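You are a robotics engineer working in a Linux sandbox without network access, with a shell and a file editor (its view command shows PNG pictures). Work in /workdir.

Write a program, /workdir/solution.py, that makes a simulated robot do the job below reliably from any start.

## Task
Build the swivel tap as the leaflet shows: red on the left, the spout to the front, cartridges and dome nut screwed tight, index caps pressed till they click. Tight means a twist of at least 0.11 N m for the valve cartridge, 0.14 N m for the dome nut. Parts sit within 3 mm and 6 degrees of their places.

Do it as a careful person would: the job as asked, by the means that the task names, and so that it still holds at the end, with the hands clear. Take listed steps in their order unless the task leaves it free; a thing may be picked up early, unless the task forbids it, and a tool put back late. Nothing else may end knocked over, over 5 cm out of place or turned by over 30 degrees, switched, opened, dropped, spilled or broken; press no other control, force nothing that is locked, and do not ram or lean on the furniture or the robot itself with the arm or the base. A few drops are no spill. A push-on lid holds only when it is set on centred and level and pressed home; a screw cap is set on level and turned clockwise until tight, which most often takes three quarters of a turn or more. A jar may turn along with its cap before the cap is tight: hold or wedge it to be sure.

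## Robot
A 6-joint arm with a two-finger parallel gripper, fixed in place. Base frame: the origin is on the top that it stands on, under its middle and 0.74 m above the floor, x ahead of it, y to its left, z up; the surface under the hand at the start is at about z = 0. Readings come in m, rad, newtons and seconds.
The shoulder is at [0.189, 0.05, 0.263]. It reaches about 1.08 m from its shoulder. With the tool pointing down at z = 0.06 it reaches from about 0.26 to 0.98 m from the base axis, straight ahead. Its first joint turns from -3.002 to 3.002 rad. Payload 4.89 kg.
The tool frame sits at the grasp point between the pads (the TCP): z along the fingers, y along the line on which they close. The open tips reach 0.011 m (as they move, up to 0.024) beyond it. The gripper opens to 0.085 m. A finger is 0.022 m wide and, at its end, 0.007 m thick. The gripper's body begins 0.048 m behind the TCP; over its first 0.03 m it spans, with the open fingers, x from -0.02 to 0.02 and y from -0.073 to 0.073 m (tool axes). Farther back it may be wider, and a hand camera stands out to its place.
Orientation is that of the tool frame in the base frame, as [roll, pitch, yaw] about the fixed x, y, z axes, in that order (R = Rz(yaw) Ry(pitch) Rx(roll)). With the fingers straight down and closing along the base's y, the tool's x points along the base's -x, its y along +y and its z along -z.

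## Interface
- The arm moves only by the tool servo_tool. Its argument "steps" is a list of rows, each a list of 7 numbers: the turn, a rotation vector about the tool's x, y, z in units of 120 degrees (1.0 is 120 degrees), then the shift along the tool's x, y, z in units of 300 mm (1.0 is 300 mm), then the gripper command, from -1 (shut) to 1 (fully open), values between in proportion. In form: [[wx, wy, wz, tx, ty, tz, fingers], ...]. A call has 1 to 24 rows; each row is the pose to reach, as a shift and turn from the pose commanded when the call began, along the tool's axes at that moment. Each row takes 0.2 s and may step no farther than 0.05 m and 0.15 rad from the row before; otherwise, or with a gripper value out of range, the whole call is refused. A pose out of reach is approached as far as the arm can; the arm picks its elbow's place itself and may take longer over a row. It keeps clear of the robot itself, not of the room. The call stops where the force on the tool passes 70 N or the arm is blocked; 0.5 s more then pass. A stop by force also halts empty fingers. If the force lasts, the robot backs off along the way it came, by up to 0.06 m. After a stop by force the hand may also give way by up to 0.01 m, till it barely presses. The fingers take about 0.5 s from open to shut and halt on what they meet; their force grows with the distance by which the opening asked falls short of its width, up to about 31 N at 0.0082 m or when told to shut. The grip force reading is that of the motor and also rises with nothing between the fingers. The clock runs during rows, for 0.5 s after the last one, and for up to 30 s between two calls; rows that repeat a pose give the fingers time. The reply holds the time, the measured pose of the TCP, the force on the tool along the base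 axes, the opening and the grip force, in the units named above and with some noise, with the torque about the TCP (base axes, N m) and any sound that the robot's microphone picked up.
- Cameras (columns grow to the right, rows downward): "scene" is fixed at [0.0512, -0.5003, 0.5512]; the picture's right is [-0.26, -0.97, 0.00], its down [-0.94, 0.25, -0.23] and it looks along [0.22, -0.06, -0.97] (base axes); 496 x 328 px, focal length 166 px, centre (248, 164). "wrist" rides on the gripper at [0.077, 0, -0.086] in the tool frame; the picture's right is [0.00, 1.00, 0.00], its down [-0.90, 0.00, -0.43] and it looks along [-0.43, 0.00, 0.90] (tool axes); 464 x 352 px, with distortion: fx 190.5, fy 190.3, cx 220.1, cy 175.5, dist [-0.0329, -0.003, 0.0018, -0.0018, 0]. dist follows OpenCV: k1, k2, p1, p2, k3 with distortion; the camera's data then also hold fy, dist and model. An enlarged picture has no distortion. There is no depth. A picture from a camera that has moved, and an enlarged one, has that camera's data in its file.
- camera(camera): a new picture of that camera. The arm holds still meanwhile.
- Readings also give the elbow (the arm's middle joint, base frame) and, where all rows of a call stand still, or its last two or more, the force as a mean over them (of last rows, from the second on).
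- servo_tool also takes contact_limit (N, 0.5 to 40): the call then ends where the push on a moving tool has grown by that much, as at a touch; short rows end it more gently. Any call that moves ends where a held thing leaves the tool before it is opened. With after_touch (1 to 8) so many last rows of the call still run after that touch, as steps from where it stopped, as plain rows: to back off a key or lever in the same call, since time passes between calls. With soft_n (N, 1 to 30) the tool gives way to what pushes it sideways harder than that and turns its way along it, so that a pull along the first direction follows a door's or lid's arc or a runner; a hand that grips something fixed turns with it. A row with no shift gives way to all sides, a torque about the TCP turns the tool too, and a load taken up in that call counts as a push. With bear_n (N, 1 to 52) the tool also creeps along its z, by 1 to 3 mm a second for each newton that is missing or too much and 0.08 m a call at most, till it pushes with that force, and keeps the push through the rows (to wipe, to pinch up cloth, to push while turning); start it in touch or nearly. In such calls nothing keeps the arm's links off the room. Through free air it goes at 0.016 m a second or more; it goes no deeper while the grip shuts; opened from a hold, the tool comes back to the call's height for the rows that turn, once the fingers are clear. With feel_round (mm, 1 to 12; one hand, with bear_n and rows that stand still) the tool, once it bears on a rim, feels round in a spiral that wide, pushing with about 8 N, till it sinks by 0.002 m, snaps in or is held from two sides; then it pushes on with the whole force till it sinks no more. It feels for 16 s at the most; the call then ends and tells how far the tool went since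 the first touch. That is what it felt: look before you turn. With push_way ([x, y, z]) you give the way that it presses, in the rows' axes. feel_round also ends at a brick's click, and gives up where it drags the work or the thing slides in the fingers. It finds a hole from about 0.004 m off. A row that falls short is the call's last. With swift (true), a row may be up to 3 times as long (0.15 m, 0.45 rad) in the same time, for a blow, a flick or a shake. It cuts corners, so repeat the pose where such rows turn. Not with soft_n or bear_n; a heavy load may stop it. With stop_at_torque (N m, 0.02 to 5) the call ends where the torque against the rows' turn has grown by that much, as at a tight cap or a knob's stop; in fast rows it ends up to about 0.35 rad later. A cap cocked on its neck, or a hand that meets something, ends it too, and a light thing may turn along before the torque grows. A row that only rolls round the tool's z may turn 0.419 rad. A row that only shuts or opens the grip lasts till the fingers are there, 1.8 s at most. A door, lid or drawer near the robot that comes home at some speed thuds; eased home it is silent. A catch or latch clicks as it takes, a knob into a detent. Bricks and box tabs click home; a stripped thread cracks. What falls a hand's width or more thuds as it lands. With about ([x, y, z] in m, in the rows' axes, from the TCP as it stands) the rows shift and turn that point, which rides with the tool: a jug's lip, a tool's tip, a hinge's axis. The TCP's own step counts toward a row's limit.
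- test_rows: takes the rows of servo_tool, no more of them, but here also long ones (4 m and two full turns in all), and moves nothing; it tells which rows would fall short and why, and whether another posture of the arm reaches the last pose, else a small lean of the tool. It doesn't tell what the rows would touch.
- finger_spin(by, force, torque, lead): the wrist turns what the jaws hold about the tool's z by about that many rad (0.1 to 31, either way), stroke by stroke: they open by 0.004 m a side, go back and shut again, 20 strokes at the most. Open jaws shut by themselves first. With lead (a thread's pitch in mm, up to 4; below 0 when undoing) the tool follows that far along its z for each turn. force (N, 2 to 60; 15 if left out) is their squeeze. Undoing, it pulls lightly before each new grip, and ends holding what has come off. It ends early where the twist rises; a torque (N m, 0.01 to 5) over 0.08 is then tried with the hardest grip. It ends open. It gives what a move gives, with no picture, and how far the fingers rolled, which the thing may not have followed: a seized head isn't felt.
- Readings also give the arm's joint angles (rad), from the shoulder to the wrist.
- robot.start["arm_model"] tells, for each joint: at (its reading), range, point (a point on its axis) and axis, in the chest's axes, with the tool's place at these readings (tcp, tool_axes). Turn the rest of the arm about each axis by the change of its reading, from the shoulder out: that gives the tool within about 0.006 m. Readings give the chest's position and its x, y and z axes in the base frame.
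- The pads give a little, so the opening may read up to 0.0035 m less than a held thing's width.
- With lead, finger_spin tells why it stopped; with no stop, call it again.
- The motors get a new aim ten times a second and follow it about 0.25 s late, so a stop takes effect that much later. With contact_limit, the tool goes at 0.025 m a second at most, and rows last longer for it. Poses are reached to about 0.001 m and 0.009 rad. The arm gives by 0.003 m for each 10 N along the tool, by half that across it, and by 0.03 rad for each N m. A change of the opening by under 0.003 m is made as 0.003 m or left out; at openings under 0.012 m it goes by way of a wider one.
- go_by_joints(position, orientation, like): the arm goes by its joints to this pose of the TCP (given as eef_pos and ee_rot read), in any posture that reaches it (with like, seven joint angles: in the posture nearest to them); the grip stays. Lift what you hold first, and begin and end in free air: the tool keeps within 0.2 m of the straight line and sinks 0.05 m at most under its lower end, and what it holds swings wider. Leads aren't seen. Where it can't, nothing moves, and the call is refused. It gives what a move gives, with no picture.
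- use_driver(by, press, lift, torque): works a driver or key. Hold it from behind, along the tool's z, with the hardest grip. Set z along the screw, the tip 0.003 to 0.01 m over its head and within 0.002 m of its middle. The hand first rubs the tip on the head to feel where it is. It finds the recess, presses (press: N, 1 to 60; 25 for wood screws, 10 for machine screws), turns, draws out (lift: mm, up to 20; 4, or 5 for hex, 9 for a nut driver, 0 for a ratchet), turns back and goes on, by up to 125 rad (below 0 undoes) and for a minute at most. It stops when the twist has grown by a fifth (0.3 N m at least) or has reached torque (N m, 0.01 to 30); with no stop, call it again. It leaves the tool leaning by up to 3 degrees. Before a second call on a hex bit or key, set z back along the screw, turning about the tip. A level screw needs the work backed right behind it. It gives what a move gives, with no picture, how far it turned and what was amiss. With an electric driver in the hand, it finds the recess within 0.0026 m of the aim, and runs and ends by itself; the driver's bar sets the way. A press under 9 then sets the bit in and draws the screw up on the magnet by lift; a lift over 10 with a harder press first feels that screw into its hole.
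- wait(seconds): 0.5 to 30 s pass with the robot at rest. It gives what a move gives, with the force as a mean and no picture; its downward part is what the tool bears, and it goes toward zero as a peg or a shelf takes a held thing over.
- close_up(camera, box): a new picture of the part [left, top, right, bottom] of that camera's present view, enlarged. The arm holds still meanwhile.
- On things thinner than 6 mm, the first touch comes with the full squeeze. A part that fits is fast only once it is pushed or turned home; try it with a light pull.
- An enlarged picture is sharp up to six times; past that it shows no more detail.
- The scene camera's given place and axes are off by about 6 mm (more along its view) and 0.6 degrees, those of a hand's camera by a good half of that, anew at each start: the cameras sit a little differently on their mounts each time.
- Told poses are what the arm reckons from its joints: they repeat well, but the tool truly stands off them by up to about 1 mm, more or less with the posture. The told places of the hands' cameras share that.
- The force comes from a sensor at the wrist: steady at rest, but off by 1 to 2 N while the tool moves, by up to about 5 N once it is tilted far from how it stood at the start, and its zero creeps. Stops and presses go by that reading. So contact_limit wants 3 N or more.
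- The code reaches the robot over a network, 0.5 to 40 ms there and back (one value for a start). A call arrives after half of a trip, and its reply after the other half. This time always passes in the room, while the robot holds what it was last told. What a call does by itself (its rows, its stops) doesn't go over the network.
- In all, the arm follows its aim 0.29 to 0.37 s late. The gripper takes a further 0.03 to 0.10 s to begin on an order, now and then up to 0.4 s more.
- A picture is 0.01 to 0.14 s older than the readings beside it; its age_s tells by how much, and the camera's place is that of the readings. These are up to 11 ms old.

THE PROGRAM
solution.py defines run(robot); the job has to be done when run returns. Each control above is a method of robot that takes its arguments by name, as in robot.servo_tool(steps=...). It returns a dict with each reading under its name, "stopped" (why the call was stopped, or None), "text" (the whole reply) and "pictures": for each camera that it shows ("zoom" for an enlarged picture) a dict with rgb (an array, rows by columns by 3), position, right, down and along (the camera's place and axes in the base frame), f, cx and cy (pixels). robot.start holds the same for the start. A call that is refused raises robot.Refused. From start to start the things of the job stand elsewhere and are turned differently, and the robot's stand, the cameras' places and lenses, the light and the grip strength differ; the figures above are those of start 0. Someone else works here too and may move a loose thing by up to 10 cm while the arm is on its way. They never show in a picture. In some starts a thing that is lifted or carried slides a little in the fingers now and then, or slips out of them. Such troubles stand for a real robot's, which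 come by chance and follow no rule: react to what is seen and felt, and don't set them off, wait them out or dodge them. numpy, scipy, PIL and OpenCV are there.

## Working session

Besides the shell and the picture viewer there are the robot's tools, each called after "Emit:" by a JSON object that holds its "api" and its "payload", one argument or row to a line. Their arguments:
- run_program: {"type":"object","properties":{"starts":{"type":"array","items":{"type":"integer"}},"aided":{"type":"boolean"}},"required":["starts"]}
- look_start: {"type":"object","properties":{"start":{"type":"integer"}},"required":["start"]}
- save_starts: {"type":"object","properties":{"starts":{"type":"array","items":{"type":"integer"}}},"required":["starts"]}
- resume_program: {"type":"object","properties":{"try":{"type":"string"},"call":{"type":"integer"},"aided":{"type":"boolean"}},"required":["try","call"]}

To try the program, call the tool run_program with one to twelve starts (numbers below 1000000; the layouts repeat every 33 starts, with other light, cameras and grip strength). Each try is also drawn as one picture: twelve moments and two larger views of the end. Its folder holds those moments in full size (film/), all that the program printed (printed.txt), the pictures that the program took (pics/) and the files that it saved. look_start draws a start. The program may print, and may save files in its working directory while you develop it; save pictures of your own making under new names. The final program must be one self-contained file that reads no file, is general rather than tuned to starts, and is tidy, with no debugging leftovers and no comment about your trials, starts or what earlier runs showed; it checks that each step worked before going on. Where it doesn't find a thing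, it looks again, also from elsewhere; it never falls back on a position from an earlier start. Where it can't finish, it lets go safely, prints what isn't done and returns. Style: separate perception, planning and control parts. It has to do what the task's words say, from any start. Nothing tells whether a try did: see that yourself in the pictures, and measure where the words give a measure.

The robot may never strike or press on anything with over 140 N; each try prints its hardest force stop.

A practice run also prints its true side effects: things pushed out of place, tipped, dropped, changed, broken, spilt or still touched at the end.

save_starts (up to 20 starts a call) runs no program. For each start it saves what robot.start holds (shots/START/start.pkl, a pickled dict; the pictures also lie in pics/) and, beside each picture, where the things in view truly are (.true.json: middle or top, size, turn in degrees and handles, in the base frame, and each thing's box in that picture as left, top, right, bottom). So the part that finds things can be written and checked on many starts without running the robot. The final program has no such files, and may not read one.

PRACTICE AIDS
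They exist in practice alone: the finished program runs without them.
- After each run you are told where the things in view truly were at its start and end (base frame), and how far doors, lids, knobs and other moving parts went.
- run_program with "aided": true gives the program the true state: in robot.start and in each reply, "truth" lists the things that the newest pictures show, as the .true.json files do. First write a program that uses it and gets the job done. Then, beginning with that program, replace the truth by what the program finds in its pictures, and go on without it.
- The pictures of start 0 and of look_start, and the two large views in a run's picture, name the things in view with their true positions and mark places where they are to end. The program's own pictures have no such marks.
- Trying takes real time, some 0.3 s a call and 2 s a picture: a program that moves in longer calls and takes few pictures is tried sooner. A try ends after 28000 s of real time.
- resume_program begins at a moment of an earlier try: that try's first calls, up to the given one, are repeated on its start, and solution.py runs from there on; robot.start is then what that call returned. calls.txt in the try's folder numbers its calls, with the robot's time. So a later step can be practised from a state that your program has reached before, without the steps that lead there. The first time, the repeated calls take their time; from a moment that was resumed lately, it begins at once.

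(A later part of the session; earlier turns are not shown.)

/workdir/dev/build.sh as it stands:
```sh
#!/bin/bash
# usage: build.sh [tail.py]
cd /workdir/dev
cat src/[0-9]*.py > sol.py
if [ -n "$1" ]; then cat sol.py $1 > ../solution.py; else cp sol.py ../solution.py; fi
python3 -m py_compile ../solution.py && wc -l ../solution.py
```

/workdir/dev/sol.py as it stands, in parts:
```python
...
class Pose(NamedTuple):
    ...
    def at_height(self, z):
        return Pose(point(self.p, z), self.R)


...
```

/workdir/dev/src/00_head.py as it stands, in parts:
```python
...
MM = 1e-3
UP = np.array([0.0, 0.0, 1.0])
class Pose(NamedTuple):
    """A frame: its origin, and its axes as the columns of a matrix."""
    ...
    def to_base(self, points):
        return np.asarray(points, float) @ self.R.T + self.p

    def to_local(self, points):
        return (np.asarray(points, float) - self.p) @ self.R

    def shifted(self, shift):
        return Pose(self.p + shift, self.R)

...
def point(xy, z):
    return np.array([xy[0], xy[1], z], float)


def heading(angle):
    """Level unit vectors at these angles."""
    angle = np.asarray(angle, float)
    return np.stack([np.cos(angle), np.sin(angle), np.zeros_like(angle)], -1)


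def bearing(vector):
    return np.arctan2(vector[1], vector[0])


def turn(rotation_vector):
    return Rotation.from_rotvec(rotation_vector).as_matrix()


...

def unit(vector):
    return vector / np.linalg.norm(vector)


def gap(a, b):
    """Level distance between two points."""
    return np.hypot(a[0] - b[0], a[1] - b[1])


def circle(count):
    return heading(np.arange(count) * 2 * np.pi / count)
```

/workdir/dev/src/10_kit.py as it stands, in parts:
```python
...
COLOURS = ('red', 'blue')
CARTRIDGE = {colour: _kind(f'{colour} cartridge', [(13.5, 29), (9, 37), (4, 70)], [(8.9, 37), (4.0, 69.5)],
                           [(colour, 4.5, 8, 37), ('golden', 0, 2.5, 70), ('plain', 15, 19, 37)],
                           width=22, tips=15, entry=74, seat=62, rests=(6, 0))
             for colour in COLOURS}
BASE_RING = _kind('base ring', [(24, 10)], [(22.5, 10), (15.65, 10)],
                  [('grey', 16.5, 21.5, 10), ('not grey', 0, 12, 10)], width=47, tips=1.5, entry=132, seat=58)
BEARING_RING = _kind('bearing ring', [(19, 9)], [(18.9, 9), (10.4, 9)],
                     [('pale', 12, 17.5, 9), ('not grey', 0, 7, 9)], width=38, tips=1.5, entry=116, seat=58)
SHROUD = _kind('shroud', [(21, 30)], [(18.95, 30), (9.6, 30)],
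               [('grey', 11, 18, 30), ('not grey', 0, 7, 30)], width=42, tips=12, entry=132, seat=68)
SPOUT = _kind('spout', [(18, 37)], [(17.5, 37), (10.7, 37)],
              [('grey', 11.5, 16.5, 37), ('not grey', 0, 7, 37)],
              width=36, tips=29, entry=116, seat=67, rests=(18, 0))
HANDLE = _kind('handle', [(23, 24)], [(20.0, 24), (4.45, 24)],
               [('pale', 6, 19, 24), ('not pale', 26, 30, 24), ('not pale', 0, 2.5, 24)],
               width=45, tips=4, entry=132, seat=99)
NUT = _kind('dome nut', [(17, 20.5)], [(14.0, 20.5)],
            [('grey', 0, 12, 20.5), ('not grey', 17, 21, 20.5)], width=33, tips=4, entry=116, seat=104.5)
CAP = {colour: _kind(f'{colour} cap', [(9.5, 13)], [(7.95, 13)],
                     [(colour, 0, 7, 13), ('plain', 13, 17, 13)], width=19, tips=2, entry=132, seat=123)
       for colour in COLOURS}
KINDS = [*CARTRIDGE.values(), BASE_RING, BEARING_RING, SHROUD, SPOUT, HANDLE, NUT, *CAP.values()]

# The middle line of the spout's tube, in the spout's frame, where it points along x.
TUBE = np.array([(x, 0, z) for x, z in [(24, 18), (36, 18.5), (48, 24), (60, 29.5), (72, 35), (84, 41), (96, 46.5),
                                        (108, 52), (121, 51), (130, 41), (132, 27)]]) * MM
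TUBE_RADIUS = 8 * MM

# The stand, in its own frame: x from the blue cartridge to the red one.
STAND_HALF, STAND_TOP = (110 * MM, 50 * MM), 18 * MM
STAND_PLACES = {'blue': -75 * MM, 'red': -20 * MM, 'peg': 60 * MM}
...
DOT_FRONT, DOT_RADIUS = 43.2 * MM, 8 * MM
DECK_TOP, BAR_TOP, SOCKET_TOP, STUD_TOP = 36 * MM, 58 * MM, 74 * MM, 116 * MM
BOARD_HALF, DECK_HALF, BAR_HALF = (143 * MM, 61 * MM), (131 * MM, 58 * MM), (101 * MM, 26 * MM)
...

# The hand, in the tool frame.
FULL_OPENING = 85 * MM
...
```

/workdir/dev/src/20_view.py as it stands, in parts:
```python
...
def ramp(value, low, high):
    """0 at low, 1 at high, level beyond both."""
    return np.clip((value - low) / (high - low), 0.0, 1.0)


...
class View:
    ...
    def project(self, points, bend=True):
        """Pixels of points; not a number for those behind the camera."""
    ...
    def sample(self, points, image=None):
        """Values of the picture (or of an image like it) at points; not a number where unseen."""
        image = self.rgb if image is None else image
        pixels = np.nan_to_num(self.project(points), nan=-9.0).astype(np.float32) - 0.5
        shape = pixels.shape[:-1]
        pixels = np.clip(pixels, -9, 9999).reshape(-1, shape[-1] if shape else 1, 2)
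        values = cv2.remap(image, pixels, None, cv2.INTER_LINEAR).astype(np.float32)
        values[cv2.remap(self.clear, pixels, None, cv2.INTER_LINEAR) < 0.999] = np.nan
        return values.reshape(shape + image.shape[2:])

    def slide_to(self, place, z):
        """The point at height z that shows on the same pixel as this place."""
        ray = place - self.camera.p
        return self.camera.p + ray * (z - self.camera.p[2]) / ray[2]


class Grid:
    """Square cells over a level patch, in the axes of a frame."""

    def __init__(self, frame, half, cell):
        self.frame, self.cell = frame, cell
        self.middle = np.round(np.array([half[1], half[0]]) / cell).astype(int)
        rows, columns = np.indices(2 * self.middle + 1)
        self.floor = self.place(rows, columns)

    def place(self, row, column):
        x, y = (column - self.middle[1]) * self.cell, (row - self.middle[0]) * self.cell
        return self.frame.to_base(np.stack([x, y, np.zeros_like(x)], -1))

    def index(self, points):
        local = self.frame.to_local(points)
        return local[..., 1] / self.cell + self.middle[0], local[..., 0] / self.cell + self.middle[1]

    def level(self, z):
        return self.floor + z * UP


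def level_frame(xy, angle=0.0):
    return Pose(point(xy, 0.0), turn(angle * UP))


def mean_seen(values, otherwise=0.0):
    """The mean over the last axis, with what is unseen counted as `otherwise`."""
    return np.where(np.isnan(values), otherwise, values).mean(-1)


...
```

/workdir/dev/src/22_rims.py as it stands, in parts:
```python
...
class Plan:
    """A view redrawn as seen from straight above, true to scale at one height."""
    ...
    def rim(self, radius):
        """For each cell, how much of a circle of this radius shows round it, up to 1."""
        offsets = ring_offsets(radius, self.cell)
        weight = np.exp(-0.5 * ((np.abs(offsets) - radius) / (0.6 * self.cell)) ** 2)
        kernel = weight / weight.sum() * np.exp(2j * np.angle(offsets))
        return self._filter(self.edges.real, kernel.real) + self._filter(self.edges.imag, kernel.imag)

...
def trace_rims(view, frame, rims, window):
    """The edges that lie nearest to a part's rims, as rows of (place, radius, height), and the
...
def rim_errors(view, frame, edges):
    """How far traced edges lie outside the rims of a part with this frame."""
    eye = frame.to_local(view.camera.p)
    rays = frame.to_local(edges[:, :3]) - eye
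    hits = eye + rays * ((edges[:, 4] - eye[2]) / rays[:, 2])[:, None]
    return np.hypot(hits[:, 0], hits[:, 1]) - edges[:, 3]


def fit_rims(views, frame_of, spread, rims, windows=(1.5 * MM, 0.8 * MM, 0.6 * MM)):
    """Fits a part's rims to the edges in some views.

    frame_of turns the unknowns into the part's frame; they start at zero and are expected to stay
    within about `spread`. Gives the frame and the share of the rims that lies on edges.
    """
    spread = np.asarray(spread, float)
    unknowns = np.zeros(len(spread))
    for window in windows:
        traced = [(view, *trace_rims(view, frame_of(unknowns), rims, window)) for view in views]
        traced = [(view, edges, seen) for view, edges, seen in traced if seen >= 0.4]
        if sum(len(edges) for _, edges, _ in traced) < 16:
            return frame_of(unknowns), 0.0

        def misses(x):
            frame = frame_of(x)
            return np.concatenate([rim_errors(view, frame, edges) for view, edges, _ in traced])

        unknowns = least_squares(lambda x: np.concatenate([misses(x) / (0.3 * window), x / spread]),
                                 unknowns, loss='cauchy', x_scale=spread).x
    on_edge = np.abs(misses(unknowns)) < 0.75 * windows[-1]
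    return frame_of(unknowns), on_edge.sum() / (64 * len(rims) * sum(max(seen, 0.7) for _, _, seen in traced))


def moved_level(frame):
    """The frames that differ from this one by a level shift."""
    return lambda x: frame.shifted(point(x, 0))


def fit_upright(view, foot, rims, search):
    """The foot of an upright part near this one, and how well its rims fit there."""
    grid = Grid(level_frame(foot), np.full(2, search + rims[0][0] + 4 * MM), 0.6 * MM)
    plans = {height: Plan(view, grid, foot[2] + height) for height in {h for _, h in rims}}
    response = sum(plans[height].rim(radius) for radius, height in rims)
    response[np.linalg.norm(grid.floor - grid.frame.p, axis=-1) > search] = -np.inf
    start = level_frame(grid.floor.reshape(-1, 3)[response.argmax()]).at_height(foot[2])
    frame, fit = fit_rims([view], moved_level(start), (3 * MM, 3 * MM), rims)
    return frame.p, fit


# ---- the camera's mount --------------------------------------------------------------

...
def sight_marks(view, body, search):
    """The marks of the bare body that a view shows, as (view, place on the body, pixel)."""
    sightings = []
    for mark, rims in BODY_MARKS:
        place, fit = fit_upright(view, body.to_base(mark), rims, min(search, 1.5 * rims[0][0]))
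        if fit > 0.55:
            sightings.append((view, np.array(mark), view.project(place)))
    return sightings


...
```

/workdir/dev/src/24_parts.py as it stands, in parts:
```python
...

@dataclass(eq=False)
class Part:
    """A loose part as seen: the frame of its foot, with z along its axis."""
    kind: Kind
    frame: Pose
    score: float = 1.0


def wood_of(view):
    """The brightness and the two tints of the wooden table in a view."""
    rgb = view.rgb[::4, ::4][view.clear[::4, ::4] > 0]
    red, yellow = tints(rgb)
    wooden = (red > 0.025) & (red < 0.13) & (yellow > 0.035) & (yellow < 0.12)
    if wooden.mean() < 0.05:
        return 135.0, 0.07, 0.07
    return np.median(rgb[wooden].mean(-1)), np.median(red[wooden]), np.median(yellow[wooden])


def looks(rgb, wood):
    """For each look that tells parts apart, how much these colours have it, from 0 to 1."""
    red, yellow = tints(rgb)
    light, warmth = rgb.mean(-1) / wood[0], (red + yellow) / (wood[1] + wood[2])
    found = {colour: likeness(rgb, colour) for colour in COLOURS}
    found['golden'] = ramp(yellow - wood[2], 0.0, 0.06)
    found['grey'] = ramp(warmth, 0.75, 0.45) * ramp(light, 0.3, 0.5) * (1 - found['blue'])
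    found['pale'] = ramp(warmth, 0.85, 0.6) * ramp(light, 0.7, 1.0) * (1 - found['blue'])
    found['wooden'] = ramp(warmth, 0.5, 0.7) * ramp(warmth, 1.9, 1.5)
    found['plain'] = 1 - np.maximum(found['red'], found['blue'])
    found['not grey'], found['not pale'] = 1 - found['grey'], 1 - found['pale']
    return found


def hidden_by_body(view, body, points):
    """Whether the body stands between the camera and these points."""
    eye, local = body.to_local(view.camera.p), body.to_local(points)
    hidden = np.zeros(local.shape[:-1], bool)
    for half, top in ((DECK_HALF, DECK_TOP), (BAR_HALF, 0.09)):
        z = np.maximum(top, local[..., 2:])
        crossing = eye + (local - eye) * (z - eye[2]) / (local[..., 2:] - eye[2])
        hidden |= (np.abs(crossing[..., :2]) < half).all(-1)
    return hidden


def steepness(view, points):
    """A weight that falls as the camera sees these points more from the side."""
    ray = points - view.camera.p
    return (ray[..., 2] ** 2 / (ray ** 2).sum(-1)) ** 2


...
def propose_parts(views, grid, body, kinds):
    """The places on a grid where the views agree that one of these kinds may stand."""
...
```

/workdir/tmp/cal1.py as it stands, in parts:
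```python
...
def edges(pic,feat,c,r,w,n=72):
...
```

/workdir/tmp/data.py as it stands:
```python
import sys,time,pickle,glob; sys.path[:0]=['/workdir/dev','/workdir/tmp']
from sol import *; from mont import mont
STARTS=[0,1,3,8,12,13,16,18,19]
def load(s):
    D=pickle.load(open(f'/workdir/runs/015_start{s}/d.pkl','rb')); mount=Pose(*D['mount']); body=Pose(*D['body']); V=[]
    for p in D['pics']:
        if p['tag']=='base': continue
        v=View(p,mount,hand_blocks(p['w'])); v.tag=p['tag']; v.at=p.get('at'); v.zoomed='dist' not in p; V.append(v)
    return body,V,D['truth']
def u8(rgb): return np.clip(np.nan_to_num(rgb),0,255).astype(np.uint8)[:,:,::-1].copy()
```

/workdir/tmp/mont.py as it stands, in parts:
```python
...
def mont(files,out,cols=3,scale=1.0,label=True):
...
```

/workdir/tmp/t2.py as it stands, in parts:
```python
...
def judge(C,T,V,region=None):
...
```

View /workdir/tmp/a.png

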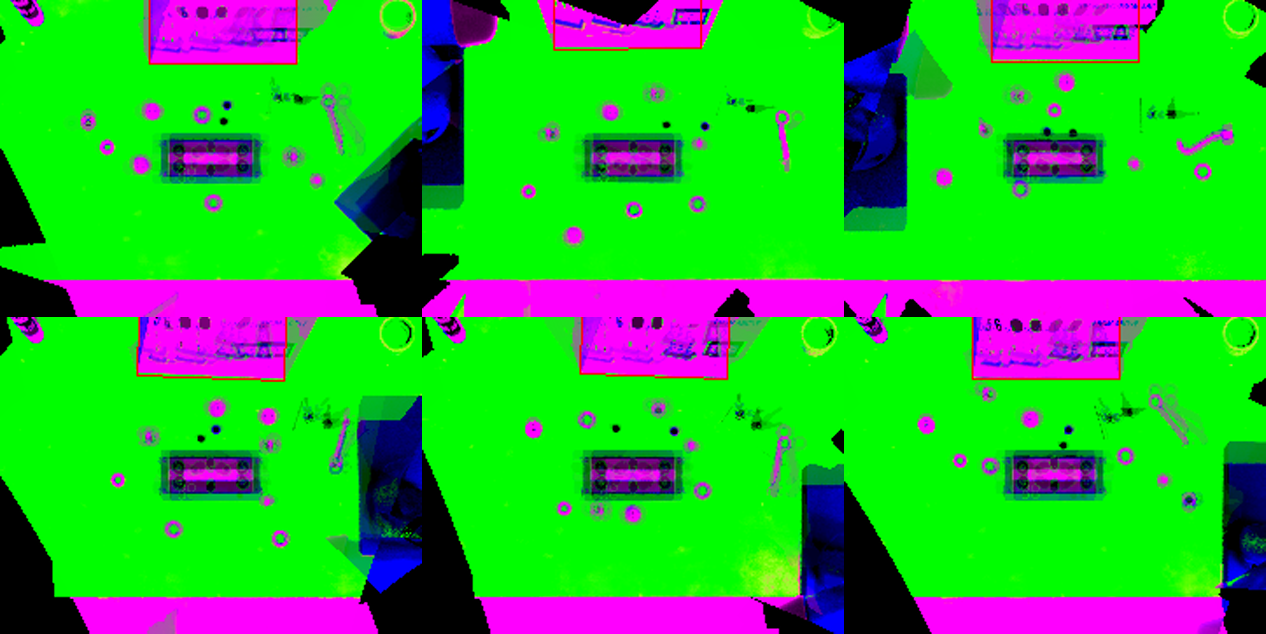

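```bash
cd /workdir/dev/src && python3 - <<'E'
s=open('00_head.py').read()
s=s.replace('''    def shifted(self, shift):''','''    def carry(self, local):
        """The pose in the base frame of a pose given in this frame."""
        return Pose(self.to_base(local.p), self.R @ local.R)

    def inverse(self):
        return Pose(-self.p @ self.R, self.R.T)

    def shifted(self, shift):''')
s=s.replace('''def unit(vector):
    return vector / np.linalg.norm(vector)
''','''def unit(vectors):
    return vectors / np.linalg.norm(vectors, axis=-1, keepdims=True)


def lean(frame):
    """The angle between a frame's z axis and the vertical."""
    return np.arccos(np.clip(frame.R[2, 2], -1, 1))
''')
open('00_head.py','w').write(s)

s=open('10_kit.py').read()
s=s.replace('''TUBE_RADIUS = 8 * MM
''','''TUBE_RADIUS = 8 * MM
NOSE_DIP, TUBE_SAG = np.radians(8.5), np.radians(4)    # on the table: standing, and lying on its side
''')
s=s.replace('''DECK_TOP, BAR_TOP, SOCKET_TOP, STUD_TOP = 36 * MM, 58 * MM, 74 * MM, 116 * MM''','''BOARD_TOP, DECK_TOP, BAR_TOP, SOCKET_TOP, STUD_TOP = 20 * MM, 36 * MM, 58 * MM, 74 * MM, 116 * MM''')
s=s.replace('''# The hand, in the tool frame.''','''# The leaflet's steps: what goes on which station.
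STEPS = [(CARTRIDGE['red'], 'red'), (CARTRIDGE['blue'], 'blue'),
         (BASE_RING, 'red'), (BASE_RING, 'blue'), (BEARING_RING, 'middle'),
         (SHROUD, 'red'), (SHROUD, 'blue'), (SPOUT, 'middle'),
         (HANDLE, 'red'), (HANDLE, 'blue'), (NUT, 'middle'),
         (CAP['red'], 'red'), (CAP['blue'], 'blue')]

# Pitch in mm and twist in N m of what is screwed; the twist leaves a margin over what is asked.
THREADS = {CARTRIDGE['red']: (2.0, 0.2), CARTRIDGE['blue']: (2.0, 0.2), NUT: (1.75, 0.22)}

# The hand, in the tool frame.''')
s=s.replace('''KINDS = [*CARTRIDGE.values(), BASE_RING, BEARING_RING, SHROUD, SPOUT, HANDLE, NUT, *CAP.values()]
''','')
s=s.rstrip('\n')+'''


@dataclass(eq=False)
class Part:
    """A part where it was seen or put: the frame of its foot, with z along its axis."""
    kind: Kind
    frame: Pose
    score: float = 1.0

    @property
    def top(self):
        """The middle of its first rim."""
        return self.frame.to_base(self.kind.rims[0][1] * UP)

    def surface(self):
        """Points spread over its outside."""
        points = [circle(16) * radius + z * UP for radius, height in self.kind.steps
                  for z in np.linspace(0, height, 4)]
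        if self.kind is SPOUT:
            points += [TUBE + TUBE_RADIUS * way for way in (*np.eye(3), *-np.eye(3))]
        return self.frame.to_base(np.concatenate(points))

    def posts(self):
        """Upright cylinders from the table up that enclose it, as (place, radius, top)."""
        if lean(self.frame) < 0.2:
            posts = [(self.frame.p, radius, self.frame.p[2] + height) for radius, height in self.kind.steps]
        else:
            balls = [(self.frame.to_base(z * UP), radius) for radius, height in self.kind.steps
                     for z in np.linspace(0.2, 0.8, 3) * height]
            posts = [(place, radius, place[2] + radius) for place, radius in balls]
        if self.kind is SPOUT:
            posts += [(place, TUBE_RADIUS + MM, place[2] + TUBE_RADIUS) for place in self.frame.to_base(TUBE)]
        return posts


'''
open('10_kit.py','w').write(s)

s=open('20_view.py').read()
s=s.replace('''    """Square cells over a level patch, in the axes of a frame."""''','''    """Square cells over a patch of a frame's xy plane."""''')
s=s.replace("return self.floor + z * UP","return self.floor + z * self.frame.R[:, 2]")
open('20_view.py','w').write(s)

s=open('22_rims.py').read()
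a=s.index('def fit_rims'); b=s.index('# ---- the camera\'s mount')
s=s[:a]+'''def fit_rims(views, frame_of, spread, rims, windows=(1.5 * MM, 0.8 * MM, 0.6 * MM)):
    """Fits a part's rims to the edges in some views.

    frame_of turns the unknowns into the part's frame; they start at zero and are expected to stay
    within about `spread`. Gives the frame and the share of the rims that lies on edges.
    """
    spread = np.asarray(spread, float)
    unknowns = np.zeros(len(spread))
    for window in windows:
        traced = [(view, *trace_rims(view, frame_of(unknowns), rims, window)) for view in views]
        traced = [(view, edges, seen) for view, edges, seen in traced if seen >= 0.4]
        if sum(len(edges) for _, edges, _ in traced) < 16:
            return frame_of(unknowns), 0.0

        def misses(x):
            frame = frame_of(x)
            return np.concatenate([rim_errors(view, frame, edges) for view, edges, _ in traced]) / window

        def errors(x):
            miss = misses(x)
            return np.concatenate([0.6 * np.sign(miss) * np.sqrt(np.log1p((miss / 0.3) ** 2)), x / spread])

        unknowns = least_squares(errors, unknowns, x_scale=spread).x
    on_edge = np.exp(-(misses(unknowns) / 0.85) ** 2).sum()
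    return frame_of(unknowns), on_edge / (64 * len(rims) * sum(max(seen, 0.7) for _, _, seen in traced))


def slid(frame):
    """The frames that differ from this one by a shift across its z axis."""
    return lambda x: Pose(frame.to_base(point(x, 0)), frame.R)


def slid_and_tipped(frame, height):
    """The frames that differ from this one by any shift, and by a tilt about a point of its axis."""
    def frame_of(x):
        R = frame.R @ turn(point(x[3:], 0))
        return Pose(frame.to_base(x[:3] + height * UP) - height * R[:, 2], R)

    return frame_of


def search_rims(view, frame, rims, search):
    """The frame within `search` across the z axis of this one where the rims fit, and how well."""
    grid = Grid(frame, np.full(2, search + rims[0][0] + 4 * MM), 0.6 * MM)
    plans = {height: Plan(view, grid, height) for height in {h for _, h in rims}}
    response = sum(plans[height].rim(radius) for radius, height in rims)
    response[np.linalg.norm(grid.floor - frame.p, axis=-1) > search] = -np.inf
    start = Pose(grid.floor.reshape(-1, 3)[response.argmax()], frame.R)
    return fit_rims([view], slid(start), (3 * MM, 3 * MM), rims)


def locate(view, part, search, shifts=(0.0,)):
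    """A part as a close view shows it, near where it is expected.

    It is taken to have the expected height and tilt unless others fit plainly better; those are
    sought from each of the shifts along its axis.
    """
    rims = part.kind.rims
    best = Part(part.kind, *search_rims(view, part.frame, rims, search))
    to_beat = best.score + 0.06
    for shift in shifts:
        start, _ = search_rims(view, part.frame.shifted(shift * part.frame.R[:, 2]), rims, search)
        frame, fit = fit_rims([view], slid_and_tipped(start, rims[0][1]), (3 * MM,) * 3 + (0.1, 0.1), rims,
                              (2.5 * MM, 1.5 * MM, 0.8 * MM, 0.6 * MM))
        if fit > to_beat:
            best, to_beat = Part(part.kind, frame, fit), fit
    return best


'''+s[b:]
s=s.replace('''        place, fit = fit_upright(view, body.to_base(mark), rims, min(search, 1.5 * rims[0][0]))
        if fit > 0.55:
            sightings.append((view, np.array(mark), view.project(place)))''','''        frame, fit = search_rims(view, Pose(body.to_base(mark), body.R), rims, min(search, 1.5 * rims[0][0]))
        if fit > 0.5:
            sightings.append((view, np.array(mark), view.project(frame.p)))''')
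open('22_rims.py','w').write(s)

s=open('24_parts.py').read()
a=s.index('@dataclass(eq=False)'); b=s.index('def wood_of')
s=s[:a]+s[b:]
s=s.replace("(BAR_HALF, 0.09)","(BAR_HALF, 0.1)")
s=s.rstrip('\n')+'''


def best_views(views, points, count=3):
    """The views that show most of these points, the steepest first."""
    showing = [view for view in views if np.isfinite(view.sample(points)).mean() > 0.8]
    return sorted(showing, key=lambda view: -steepness(view, points.mean(0)))[:count]


def confirm(views, part):
    """A proposed part, fitted to its rims and scored by them."""
    kind = part.kind
    frame, fit = fit_rims(best_views(views, part.top + circle(8) * kind.radius), slid(part.frame),
                          (3 * MM, 3 * MM), kind.rims, (1.5 * MM, 0.8 * MM))
    usual = abs(frame.p[2] - kind.rests[0]) < MM
    return Part(kind, frame, fit * np.sqrt(part.score) * (1.0 if usual else 0.8))


class SpoutFinder:
    """Finds the spout by its tube: a bar of metal with wood to both sides."""

    HUB = np.array([(x, 0, z) for x in (-11, 0, 11) for z in (5, 18, 32)]) * MM
    PAST_HUB = np.array([(-24, 0, 8), (-24, 0, 29), (-9, 0, -7), (9, 0, -7), (-9, 0, 44), (9, 0, 44)]) * MM

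    def __init__(self, views):
        self.views = views
        self.metal = [1 - looks(view.rgb, wood_of(view))['wooden'] for view in views]

    def match(self, feet, R, lying=False):
        """How well a spout with the axes R matches at each of these places of its foot."""
        line = TUBE @ R.T
        total, weights = 0.0, 0.0
        for view, metal in zip(self.views, self.metal):
            def shown(offsets):
                return view.sample(feet[:, None] + offsets, metal)

            across = unit(np.cross(np.gradient(line, axis=0), feet.mean(0) + line - view.camera.p))
            inside, beside = (np.mean([shown(line + k * MM * across) for k in ks], 0)
                              for ks in ((-4.5, 0, 4.5), (-15, -10.5, 10.5, 15)))
            cues = inside * (1 - beside)
            match = mean_seen(cues, 0.3)
            if lying:
                match = match * mean_seen(shown(self.HUB @ R.T)) * (1 - mean_seen(shown(self.PAST_HUB @ R.T), 0.3))
            weight = ramp(np.isfinite(cues).mean(-1), 0.5, 1.0) * steepness(view, feet)
            total, weights = total + match * weight, weights + weight
        return total / np.maximum(weights, 0.2)

    def aim(self, hub, angles=np.radians(np.arange(0, 360, 3))):
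        """The spout that has this standing hub, and the match of its tube."""
        def posed(angle, dip):
            R = turn(angle * UP) @ turn([0, dip, 0])
            return Pose(point(hub.top - SPOUT.height * R[:, 2], hub.frame.p[2] + SPOUT.radius * np.sin(dip)), R)

        def match(frame):
            return self.match(frame.p[None], frame.R)[0]

        dips = (0.0, NOSE_DIP) if hub.frame.p[2] < 5 * MM else (0.0,)
        rough = max(angles, key=lambda angle: match(posed(angle, 0.0)))
        frame = max((posed(rough + step, dip) for step in np.radians(np.arange(-4, 4.1, 0.5)) for dip in dips), key=match)
        return Part(SPOUT, frame, match(frame))

    def lying(self, grid):
        """The spout as it lies on its side somewhere on a grid, if it does."""
        middles = grid.level(SPOUT.radius)[::3, ::3].reshape(-1, 3)
        shown = [mean_seen(view.sample(middles[:, None] + circle(6) * 10 * MM, metal))
                 for view, metal in zip(self.views, self.metal)]
        middles = middles[np.max(shown, 0) > 0.9]
        best = Part(SPOUT, grid.frame, 0.0)
        patches = np.floor(middles[:, :2] / 0.1)
        for patch in np.unique(patches, axis=0):
            near = middles[(patches == patch).all(1)][:150]
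            for side in (-1, 1):
                best = self._best_lying(near, np.radians(np.arange(0, 360, 4)), side, best)
        return self.refine_lying(best) if best.score > 0 else best

    def refine_lying(self, spout):
        middle = spout.frame.to_base(SPOUT.height / 2 * UP)
        middles = Grid(level_frame(middle), (6 * MM, 6 * MM), 0.6 * MM).level(SPOUT.radius).reshape(-1, 3)
        angles = bearing(spout.frame.R[:, 0]) + np.radians(np.arange(-6, 6.1, 0.5))
        return self._best_lying(middles, angles, np.sign(spout.frame.R[2, 1]), Part(SPOUT, spout.frame, 0.0))

    def _best_lying(self, middles, angles, side, best):
        for angle in angles:
            R = turn(angle * UP) @ turn([0, TUBE_SAG, 0]) @ turn([side * np.pi / 2, 0, 0])
            feet = middles - SPOUT.height / 2 * R[:, 2]
            match = self.match(feet, R, lying=True)
            if match.max() > best.score:
                best = Part(SPOUT, Pose(feet[match.argmax()], R), match.max())
        return best


def overlap(a, b):
    return any(gap(p, q) < 0.8 * (r + s) for p, r, _ in a.posts() for q, s, _ in b.posts())


def find_parts(views, grid, body, wanted):
    """The loose parts in the views, as far as they are in the list of wanted kinds."""
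    candidates = [confirm(views, part) for part in propose_parts(views, grid, body, list(dict.fromkeys(wanted)))]
    hubs = sorted((part for part in candidates if part.kind is SPOUT), key=lambda part: -part.score)[:8]
    candidates = [part for part in candidates if part.kind is not SPOUT]
    if SPOUT in wanted:
        spouts = []
        for hub in hubs:
            spouts.append(SpoutFinder(best_views(views, hub.top[None])).aim(hub))
            spouts[-1].score = np.sqrt(hub.score) * ramp(spouts[-1].score, 0.3, 0.6)
        if max((spout.score for spout in spouts), default=0) < 0.6:
            spouts.append(SpoutFinder(views).lying(grid))
            spouts[-1].score = ramp(spouts[-1].score, 0.2, 0.6)
        candidates += spouts
    found, wanted = [], list(wanted)
    for part in sorted(candidates, key=lambda part: -part.score):
        if part.score > 0.3 and part.kind in wanted and not any(overlap(part, other) for other in found):
            found.append(part)
            wanted.remove(part.kind)
    return found


def find_stand(parts):
    """The frame of the stand, told by the two cartridges in it; None unless both are there."""
    feet = {colour: part.frame.p for part in parts for colour in COLOURS if part.kind is CARTRIDGE[colour]}
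    if len(feet) < 2 or abs(gap(*feet.values()) - (STAND_PLACES['red'] - STAND_PLACES['blue'])) > 6 * MM:
        return None
    angle = bearing(feet['red'] - feet['blue'])
    return level_frame(feet['red'] - STAND_PLACES['red'] * heading(angle), angle)


# ---- the table -----------------------------------------------------------------------

class Ground:
    """Where the table is bare, and the large things that rise from it.

    Pale ones (the leaflet) and dark ones (the robot's own plate) are taken to rise steeply from
    their outlines.
    """

    SLOPE, PALE_TOP, DARK_TOP = 3.0, 0.28, 0.1

    def __init__(self, views, body):
        self.grid = Grid(body, (0.75, 0.55), 5 * MM)
        wooden, light = [], []
        for view in views:
            rgb, wood = view.sample(self.grid.floor), wood_of(view)
            wooden.append(np.where(np.isfinite(rgb[..., 0]), looks(np.nan_to_num(rgb), wood)['wooden'], -1))
            light.append(np.nan_to_num(rgb.mean(-1)) / wood[0])
        wooden, pale = np.max(wooden, 0), np.max(light, 0) > 0.6
        at_body = (np.abs(body.to_local(self.grid.floor)[..., :2]) < np.add(BOARD_HALF, 0.02)).all(-1)
        foreign = (wooden >= 0) & (wooden < 0.5) & ~at_body
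        self.to_edge = self._outside(self._large(wooden < 0.5) & ~at_body)
        self.rises = [(self._outside(self._large(foreign & pale)), self.PALE_TOP),
                      (self._outside(self._large(foreign & ~pale)), self.DARK_TOP)]

    @staticmethod
    def _large(cells):
        cells = cv2.morphologyEx(cells.astype(np.uint8), cv2.MORPH_CLOSE, np.ones((3, 3), np.uint8))
        return cv2.morphologyEx(cells, cv2.MORPH_OPEN, np.ones((13, 13), np.uint8)) > 0

    def _outside(self, cells):
        """For each cell, how far it lies outside these cells; below zero within them."""
        if not cells.any():
            return np.ones(cells.shape)
        return (ndimage.distance_transform_edt(~cells) - ndimage.distance_transform_edt(cells)) * self.grid.cell

    def _read(self, image, points):
        return ndimage.map_coordinates(image, self.grid.index(points), order=1, mode='nearest')

    def room(self, points):
        """How far points lie inside the open table."""
        return self._read(self.to_edge, points)

    def clearance(self, points, headroom):
        """The least level distance from the points to the things that rise higher."""
        z = points[:, 2] - headroom
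        return min(np.where(z < top, self._read(outside, points) + z / self.SLOPE, 1.0).min()
                   for outside, top in self.rises)


'''
open('24_parts.py','w').write(s)
E
cd /workdir && dev/build.sh && cat > tmp/t7.py <<'E'
from t2 import *
W=[k for k,_ in STEPS]
for s in [int(a) for a in sys.argv[1:]] or STARTS:
    body,V,T=load(s); S=[v for v in V if v.tag=='survey' and v.zoomed]; t=time.time()
    C=find_parts(S,Grid(body,(0.55,0.3),0.0015),body,W); t1=time.time()-t
    good,bad=judge(C,T,V)
    print(s,len(C),round(t1,1),' '.join(f'{n[:4]}:{sc:.2f}' for n,sc in sorted(good)),bad[:5])
    tt={t['name']:t for t in T}
    for c in C:
        if c.kind is SPOUT: print('   spout',np.round(c.frame.to_base([0.0615,0,0.0305]),4),round(np.degrees(bearing(c.frame.R[:,0]))+90,1),round(np.degrees(lean(c.frame)),1),'true',tt['swivel spout']['centre'],tt['swivel spout']['yaw'],tt['swivel spout']['tilt'])
    st=find_stand(C); print('   stand',np.round(st.p,4),round(np.degrees(bearing(st.R[:,0])),1),tt['peg stand']['centre'],tt['peg stand']['yaw'],flush=True)
E
cd tmp; python3 t7.py 0 1 3 8 2>&1 > o1 & cd /workdir/tmp; python3 t7.py 12 13 16 18 19 > o2 2>&1; wait; cat o1 o2
```

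```text
1146 ../solution.py
Traceback (most recent call last):
  File "/workdir/tmp/t7.py", line 5, in <module>
    C=find_parts(S,Grid(body,(0.55,0.3),0.0015),body,W); t1=time.time()-t
  File "/workdir/dev/sol.py", line 776, in find_parts
    spouts.append(SpoutFinder(views).lying(grid))
                  ~~~~~~~~~~~~~~~~~~~~~~~~^^^^^^
  File "/workdir/dev/sol.py", line 734, in lying
    shown = [mean_seen(view.sample(middles[:, None] + circle(6) * 10 * MM, metal))
                       ~~~~~~~~~~~^^^^^^^^^^^^^^^^^^^^^^^^^^^^^^^^^^^^^^^^^^^^^^^
  File "/workdir/dev/sol.py", line 294, in sample
    values = cv2.remap(image, pixels, None, cv2.INTER_LINEAR).astype(np.float32)
             ~~~~~~~~~^^^^^^^^^^^^^^^^^^^^^^^^^^^^^^^^^^^^^^^
cv2.error: OpenCV(4.12.0) /io/opencv/modules/imgproc/src/imgwarp.cpp:1713: error: (-215:Assertion failed) dst.cols < SHRT_MAX && dst.rows < SHRT_MAX && src.cols < SHRT_MAX && src.rows < SHRT_MAX in function 'remap'

0 13 14.5 base:0.72 base:0.79 bear:0.76 cap:0.69 cap:0.72 cart:0.44 cart:0.56 dome:0.65 hand:0.59 hand:0.65 shro:0.85 shro:0.86 spou:0.81 []
   spout [-0.0057 -0.3646  0.0485] 149.5 0.0 true [-0.006, -0.365, 0.048] 149.0 1
   stand [-0.0005 -0.4645  0.    ] 128.9 [0.0, -0.465, 0.027] 129.0
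1 13 13.7 base:0.83 base:0.87 bear:0.73 cap:0.73 cap:0.83 cart:0.59 cart:0.64 dome:0.75 hand:0.70 hand:0.73 shro:0.68 shro:0.89 spou:0.89 []
   spout [ 0.2148 -0.2387  0.0485] 205.0 0.0 true [0.213, -0.238, 0.048] -155.0 1
   stand [ 0.3003 -0.2894  0.    ] -174.9 [0.3, -0.289, 0.027] -175.0
3 13 13.9 base:0.66 base:0.81 bear:0.67 cap:0.62 cap:0.75 cart:0.48 cart:0.52 dome:0.71 hand:0.59 hand:0.63 shro:0.77 shro:0.83 spou:0.85 []
   spout [ 1.0133 -0.0785  0.0485] 3.0 0.0 true [1.014, -0.079, 0.047] 3.0 1
   stand [9.526e-01 9.000e-04 0.000e+00] -18.0 [0.954, 0.001, 0.026] -18.0
12 13 14.3 base:0.68 base:0.87 bear:0.68 cap:0.61 cap:0.80 cart:0.61 cart:0.63 dome:0.85 hand:0.58 hand:0.61 shro:0.87 shro:0.90 spou:0.88 []
   spout [ 0.1572 -0.3687  0.0485] 205.5 0.0 true [0.157, -0.369, 0.048] -155.0 1
   stand [ 0.2432 -0.4191  0.    ] -175.1 [0.243, -0.42, 0.027] -175.0
13 13 14.2 base:0.67 base:0.82 bear:0.75 cap:0.68 cap:0.80 cart:0.49 cart:0.60 dome:0.58 hand:0.61 hand:0.67 shro:0.74 shro:0.88 spou:0.73 []
   spout [ 0.1857 -0.1572  0.0305] -12.5 0.0 true [0.185, -0.157, 0.032] -13.0 1
   stand [ 0.2013 -0.2077  0.    ] 162.7 [0.201, -0.208, 0.027] 163.0
16 13 13.5 base:0.74 base:0.83 bear:0.63 cap:0.60 cap:0.74 cart:0.60 cart:0.71 dome:0.57 hand:0.64 hand:0.64 shro:0.69 shro:0.77 spou:0.88 []
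   spout [ 0.1996 -0.2529  0.0485] 166.5 0.0 true [0.199, -0.253, 0.048] 166.0 1
   stand [ 0.2342 -0.3463  0.    ] 146.1 [0.234, -0.346, 0.027] 146.0
18 13 13.8 base:0.70 base:0.88 bear:0.71 cap:0.73 cap:0.75 cart:0.52 cart:0.59 dome:0.62 hand:0.70 hand:0.75 shro:0.65 shro:0.90 spou:0.92 []
   spout [ 0.276  -0.3142  0.0485] 216.0 0.0 true [0.274, -0.315, 0.048] -144.0 1
   stand [ 0.3691 -0.3476  0.    ] -164.3 [0.369, -0.349, 0.027] -164.0
19 13 13.3 base:0.88 base:0.90 bear:0.62 cap:0.72 cap:0.73 cart:0.40 cart:0.54 dome:0.89 hand:0.51 hand:0.75 shro:0.77 shro:0.83 spou:0.69 []
   spout [ 0.9536 -0.0063  0.0485] 98.0 0.0 true [0.952, -0.006, 0.025] 98.0 8
   stand [0.904  0.0641 0.    ] 7.4 [0.903, 0.064, 0.027] 8.0
```

```bash
cd /workdir/dev/src && python3 - <<'E'
s=open('20_view.py').read()
a=s.index("        pixels = np.nan_to_num(self.project(points), nan=-9.0)"); b=s.index("    def slide_to")
s=s[:a]+'''        pixels = np.clip(np.nan_to_num(self.project(points), nan=-9.0) - 0.5, -9, 9999).astype(np.float32)
        count = pixels.size // 2
        sheet = np.resize(pixels, (count // 256 + 1, 256, 2))
        values = cv2.remap(image, sheet, None, cv2.INTER_LINEAR).astype(np.float32)
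        values[cv2.remap(self.clear, sheet, None, cv2.INTER_LINEAR) < 0.999] = np.nan
        return values.reshape(-1, *image.shape[2:])[:count].reshape(pixels.shape[:-1] + image.shape[2:])

'''+s[b:]
a=s.index("    def slide_to"); b=s.index("class Grid")
s=s[:a].rstrip('\n')+'\n\n\n'+s[b:]
open('20_view.py','w').write(s)
E
cd /workdir && dev/build.sh && cat > tmp/t8.py <<'E'
from t2 import *
K={'base ring':BASE_RING,'valve shroud':SHROUD,'fluted handle':HANDLE,'bearing ring':BEARING_RING,'swivel spout':SPOUT,'valve cartridge':CARTRIDGE['red'],'index cap':CAP['red'],'dome nut':NUT}
import collections
R=collections.defaultdict(list)
for s in STARTS:
    body,V,T=load(s)
    for v in V:
        if not v.tag.startswith('hover'): continue
        n=v.tag[6:]; kind=K[n]
        if s==8 and kind is SPOUT: continue
        for z0 in kind.rests:
            t=time.time()
            q=locate(v,Part(kind,level_frame(v.at).at_height(z0)),0.006,[r-z0 for r in kind.rests])
            if kind is SPOUT: print(s,z0,np.round(q.frame.p-point(v.at,0),4),round(np.degrees(lean(q.frame)),1),round(q.score,2),round(time.time()-t,2))
            else: R[n,z0].append([q.score,q.frame.p[2]*1e3,np.degrees(lean(q.frame)),gap(q.frame.p,v.at)*1e3])
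np.set_printoptions(precision=2,suppress=True,linewidth=170)
for k in sorted(R): a=np.array(R[k]); print(k,a.min(0),a.mean(0),a.max(0))
E
cd tmp; python3 t7.py 8 2>&1 > o1 & cd /workdir/tmp; python3 t8.py > o2 2>&1; wait; cat o1 o2
```

```text
1141 ../solution.py
8 13 39.0 base:0.79 base:0.85 bear:0.83 cap:0.72 cap:0.76 cart:0.56 cart:0.69 dome:0.85 hand:0.67 hand:0.69 shro:0.79 shro:0.88 spou:0.00 [(1.0, 'spout', '-')]
   spout [ 0.9764 -0.037   0.0137] -83.0 90.0 true [0.973, -0.037, 0.015] 39.0 92
   stand [0.9004 0.0425 0.    ] 1.5 [0.901, 0.043, 0.027] 2.0
1 0.018000000000000002 [-0.0017 -0.0012  0.0114] 1.4 0.9 0.13
1 0.0 [-0.0017 -0.0012  0.0114] 1.4 0.9 0.14
3 0.018000000000000002 [-0.0023 -0.0002  0.0104] 1.8 0.93 0.14
3 0.0 [-0.0023 -0.0002  0.0104] 1.8 0.93 0.16
12 0.018000000000000002 [-0.0028  0.0002  0.011 ] 1.3 0.91 0.12
12 0.0 [-0.0028  0.0002  0.011 ] 1.3 0.91 0.13
13 0.018000000000000002 [-0.0002  0.0003 -0.0049] 2.1 0.94 0.17
13 0.0 [-0.0002  0.0003 -0.0049] 2.1 0.94 0.15
16 0.018000000000000002 [-0.0023  0.0004  0.0114] 1.7 0.96 0.14
16 0.0 [-0.0023  0.0004  0.0114] 1.7 0.96 0.16
18 0.018000000000000002 [-0.0006  0.0009  0.0118] 0.8 0.9 0.13
18 0.0 [-0.0006  0.0009  0.0118] 0.8 0.9 0.15
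19 0.018000000000000002 [-0.0029  0.0006 -0.0033] 6.5 0.95 0.15
19 0.0 [-0.0029  0.0006 -0.0033] 6.5 0.95 0.14
('base ring', 0.0) [0.94 0.   0.   0.1 ] [0.98 0.   0.   0.7 ] [0.99 0.   0.   1.33]
('bearing ring', 0.0) [0.92 0.   0.   0.28] [0.96 0.   0.   0.93] [0.98 0.   0.   1.27]
('dome nut', 0.0) [0.97 0.   0.   0.19] [0.98 0.   0.   0.8 ] [0.99 0.   0.   1.3 ]
('fluted handle', 0.0) [0.78 0.   0.   0.13] [0.83 0.   0.   0.55] [0.92 0.   0.   1.85]
('index cap', 0.0) [0.73 0.   0.   0.34] [0.9  1.66 3.78 0.93] [0.98 4.54 8.6  2.27]
('valve cartridge', 0.0) [0.86 6.36 0.04 0.16] [0.92 7.05 0.11 0.89] [0.95 7.55 0.23 2.01]
('valve cartridge', 0.006) [0.86 6.   0.   0.23] [0.91 6.   0.   0.66] [0.94 6.   0.   1.66]
('valve shroud', 0.0) [0.95 0.   0.   0.25] [0.97 0.   0.   0.7 ] [0.99 0.   0.   1.61]
```

```bash
cd /workdir/tmp && cat > v3.py <<'E'
from data import *
ims=[]
for n,kind,z,rr in[('swivel spout',SPOUT,0.018,(8,20)),('index cap',CAP['red'],0,(4,16))]:
  for s in [1,3,12,13,16,18]:
    body,V,T=load(s); v=[v for v in V if v.tag=='hover '+n][0]
    zz=0 if s==13 else z
    fr,fit=search_rims(v,level_frame(v.at).at_height(zz),kind.rims,0.005)
    a0=bearing(v.camera.p-fr.p); r=np.linspace(*rr,241)*MM
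    P=fr.p+heading(a0+np.linspace(0,2*np.pi,200))[None]*r[:,None,None]+kind.height*UP
    im=u8(v.sample(P))
    for k in range(rr[0],rr[1]+1): cv2.putText(im,str(k),(0,(k-rr[0])*20+4),0,0.35,(0,255,0),1); cv2.line(im,(16,(k-rr[0])*20),(22,(k-rr[0])*20),(0,255,0),1)
    ims.append(im)
mont(ims,'a.png',6,1.07)
E
python3 v3.py
```

```text
(no output)
```

View /workdir/tmp/a.png

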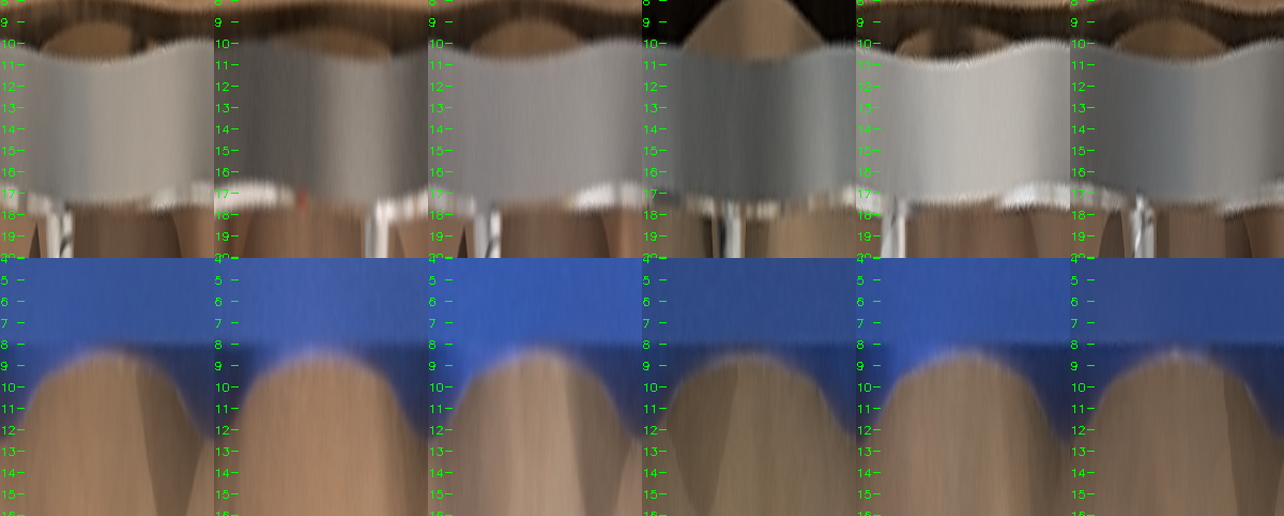

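```bash
cd /workdir/tmp && cat > t9.py <<'E'
from t2 import *
np.set_printoptions(precision=2,suppress=True,linewidth=170)
H={}
for s in STARTS:
    body,V,T=load(s)
    for v in V:
        if v.tag.startswith('hover') and not(s in(8,19) and 'spout' in v.tag): H.setdefault(v.tag[6:],[]).append((s,v))
def test(n,rims,z):
    rims=[(r*MM,h*MM) for r,h in rims]; o=[]
    for s,v in H[n]:
        z0=0 if s==13 and 'spout' in n else z
        f0,fit0=search_rims(v,level_frame(v.at).at_height(z0),rims,0.006)
        f,fit=fit_rims([v],slid_and_tipped(f0,rims[0][1]),(3*MM,)*3+(0.1,0.1),rims,(2.5*MM,1.5*MM,0.8*MM,0.6*MM))
        u=unit(point(v.camera.p-f0.p,0))
        o.append([fit0,fit,(f.p[2]-z0)*1e3,np.degrees(f.R[:,2]@u),np.degrees(lean(f)),(f0.p-v.at)@u*1e3])
    o=np.array(o); print(n[:9],np.array(rims).ravel()*1e3,'\n     mean',o.mean(0),'sd',o.std(0))
for r in([(17,37),(10.35,37),(18,36)],[(17,37),(10.35,37)],[(18,36),(10.35,37)],[(18,36),(10.35,37),(17,37)],[(17.9,36.2),(10.35,37),(17,37)]): test('swivel spout',r,0.018)
for r in([(8,13)],[(8,13),(9.5,10.5)],[(8,13),(9.5,11)],[(8,13),(9.5,10)],[(8,13),(9.3,11)]): test('index cap',r,0)
for n,k in {'base ring':BASE_RING,'valve shroud':SHROUD,'fluted handle':HANDLE,'bearing ring':BEARING_RING,'valve cartridge':CARTRIDGE['red'],'dome nut':NUT}.items(): test(n,np.array(k.rims)*1e3,k.rests[0])
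E
python3 t9.py
```

```text
swivel sp [17.   37.   10.35 37.   18.   36.  ] 
     mean [ 0.87  0.88  0.47 -0.28  1.38  0.46] sd [0.03 0.03 0.25 0.54 0.25 0.56]
swivel sp [17.   37.   10.35 37.  ] 
     mean [ 0.91  0.89  2.21 -0.37  1.38  0.47] sd [0.02 0.09 1.74 0.68 0.52 0.56]
swivel sp [18.   36.   10.35 37.  ] 
     mean [ 0.88  0.92 -0.24 -2.19  2.87  0.46] sd [0.04 0.03 0.61 1.22 0.8  0.56]
swivel sp [18.   36.   10.35 37.   17.   37.  ] 
     mean [ 0.87  0.88  0.47 -0.28  1.38  0.46] sd [0.03 0.03 0.25 0.55 0.25 0.56]
swivel sp [17.9  36.2  10.35 37.   17.   37.  ] 
     mean [ 0.88  0.89  1.05 -0.64  1.44  0.49] sd [0.02 0.03 0.23 0.5  0.35 0.56]
index cap [ 8. 13.] 
     mean [0.85 0.9  1.44 4.49 5.49 0.27] sd [0.1  0.06 1.38 2.09 1.91 0.48]
index cap [ 8.  13.   9.5 10.5] 
     mean [ 0.82  0.82  0.55 -1.84  2.11  0.33] sd [0.07 0.07 0.64 1.3  1.11 0.51]
index cap [ 8.  13.   9.5 11. ] 
     mean [ 0.8   0.81  0.23 -2.42  2.51  0.37] sd [0.08 0.08 0.67 1.46 1.43 0.51]
index cap [ 8.  13.   9.5 10. ] 
     mean [ 0.82  0.83  0.6  -0.72  1.55  0.3 ] sd [0.06 0.06 0.76 1.31 0.67 0.49]
index cap [ 8.  13.   9.3 11. ] 
     mean [ 0.8   0.81  1.8  -1.91  2.29  0.3 ] sd [0.07 0.06 0.99 1.32 1.31 0.5 ]
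base ring [22.5  10.   15.65 10.  ] 
     mean [ 0.98  0.99 -0.49 -0.16  0.25  0.27] sd [0.01 0.01 0.23 0.22 0.17 0.44]
valve shr [18.95 30.    9.6  30.  ] 
     mean [0.97 0.97 0.44 0.43 0.51 0.06] sd [0.01 0.01 0.32 0.6  0.55 0.54]
fluted ha [20.   24.    4.45 24.  ] 
     mean [ 0.83  0.83 -0.13  0.29  0.55  0.25] sd [0.04 0.04 0.24 0.47 0.36 0.52]
bearing r [18.9  9.  10.4  9. ] 
     mean [ 0.96  0.97  0.95 -0.59  0.64  0.59] sd [0.02 0.02 0.33 0.57 0.54 0.39]
valve car [ 8.9 37.   4.  69.5] 
     mean [ 0.91  0.92  1.18 -0.02  0.1   0.23] sd [0.02 0.02 0.21 0.08 0.05 0.5 ]
dome nut [14.  20.5] 
     mean [ 0.98  1.   -0.58 -0.7   0.72  0.52] sd [0.01 0.   0.23 0.28 0.29 0.53]
```

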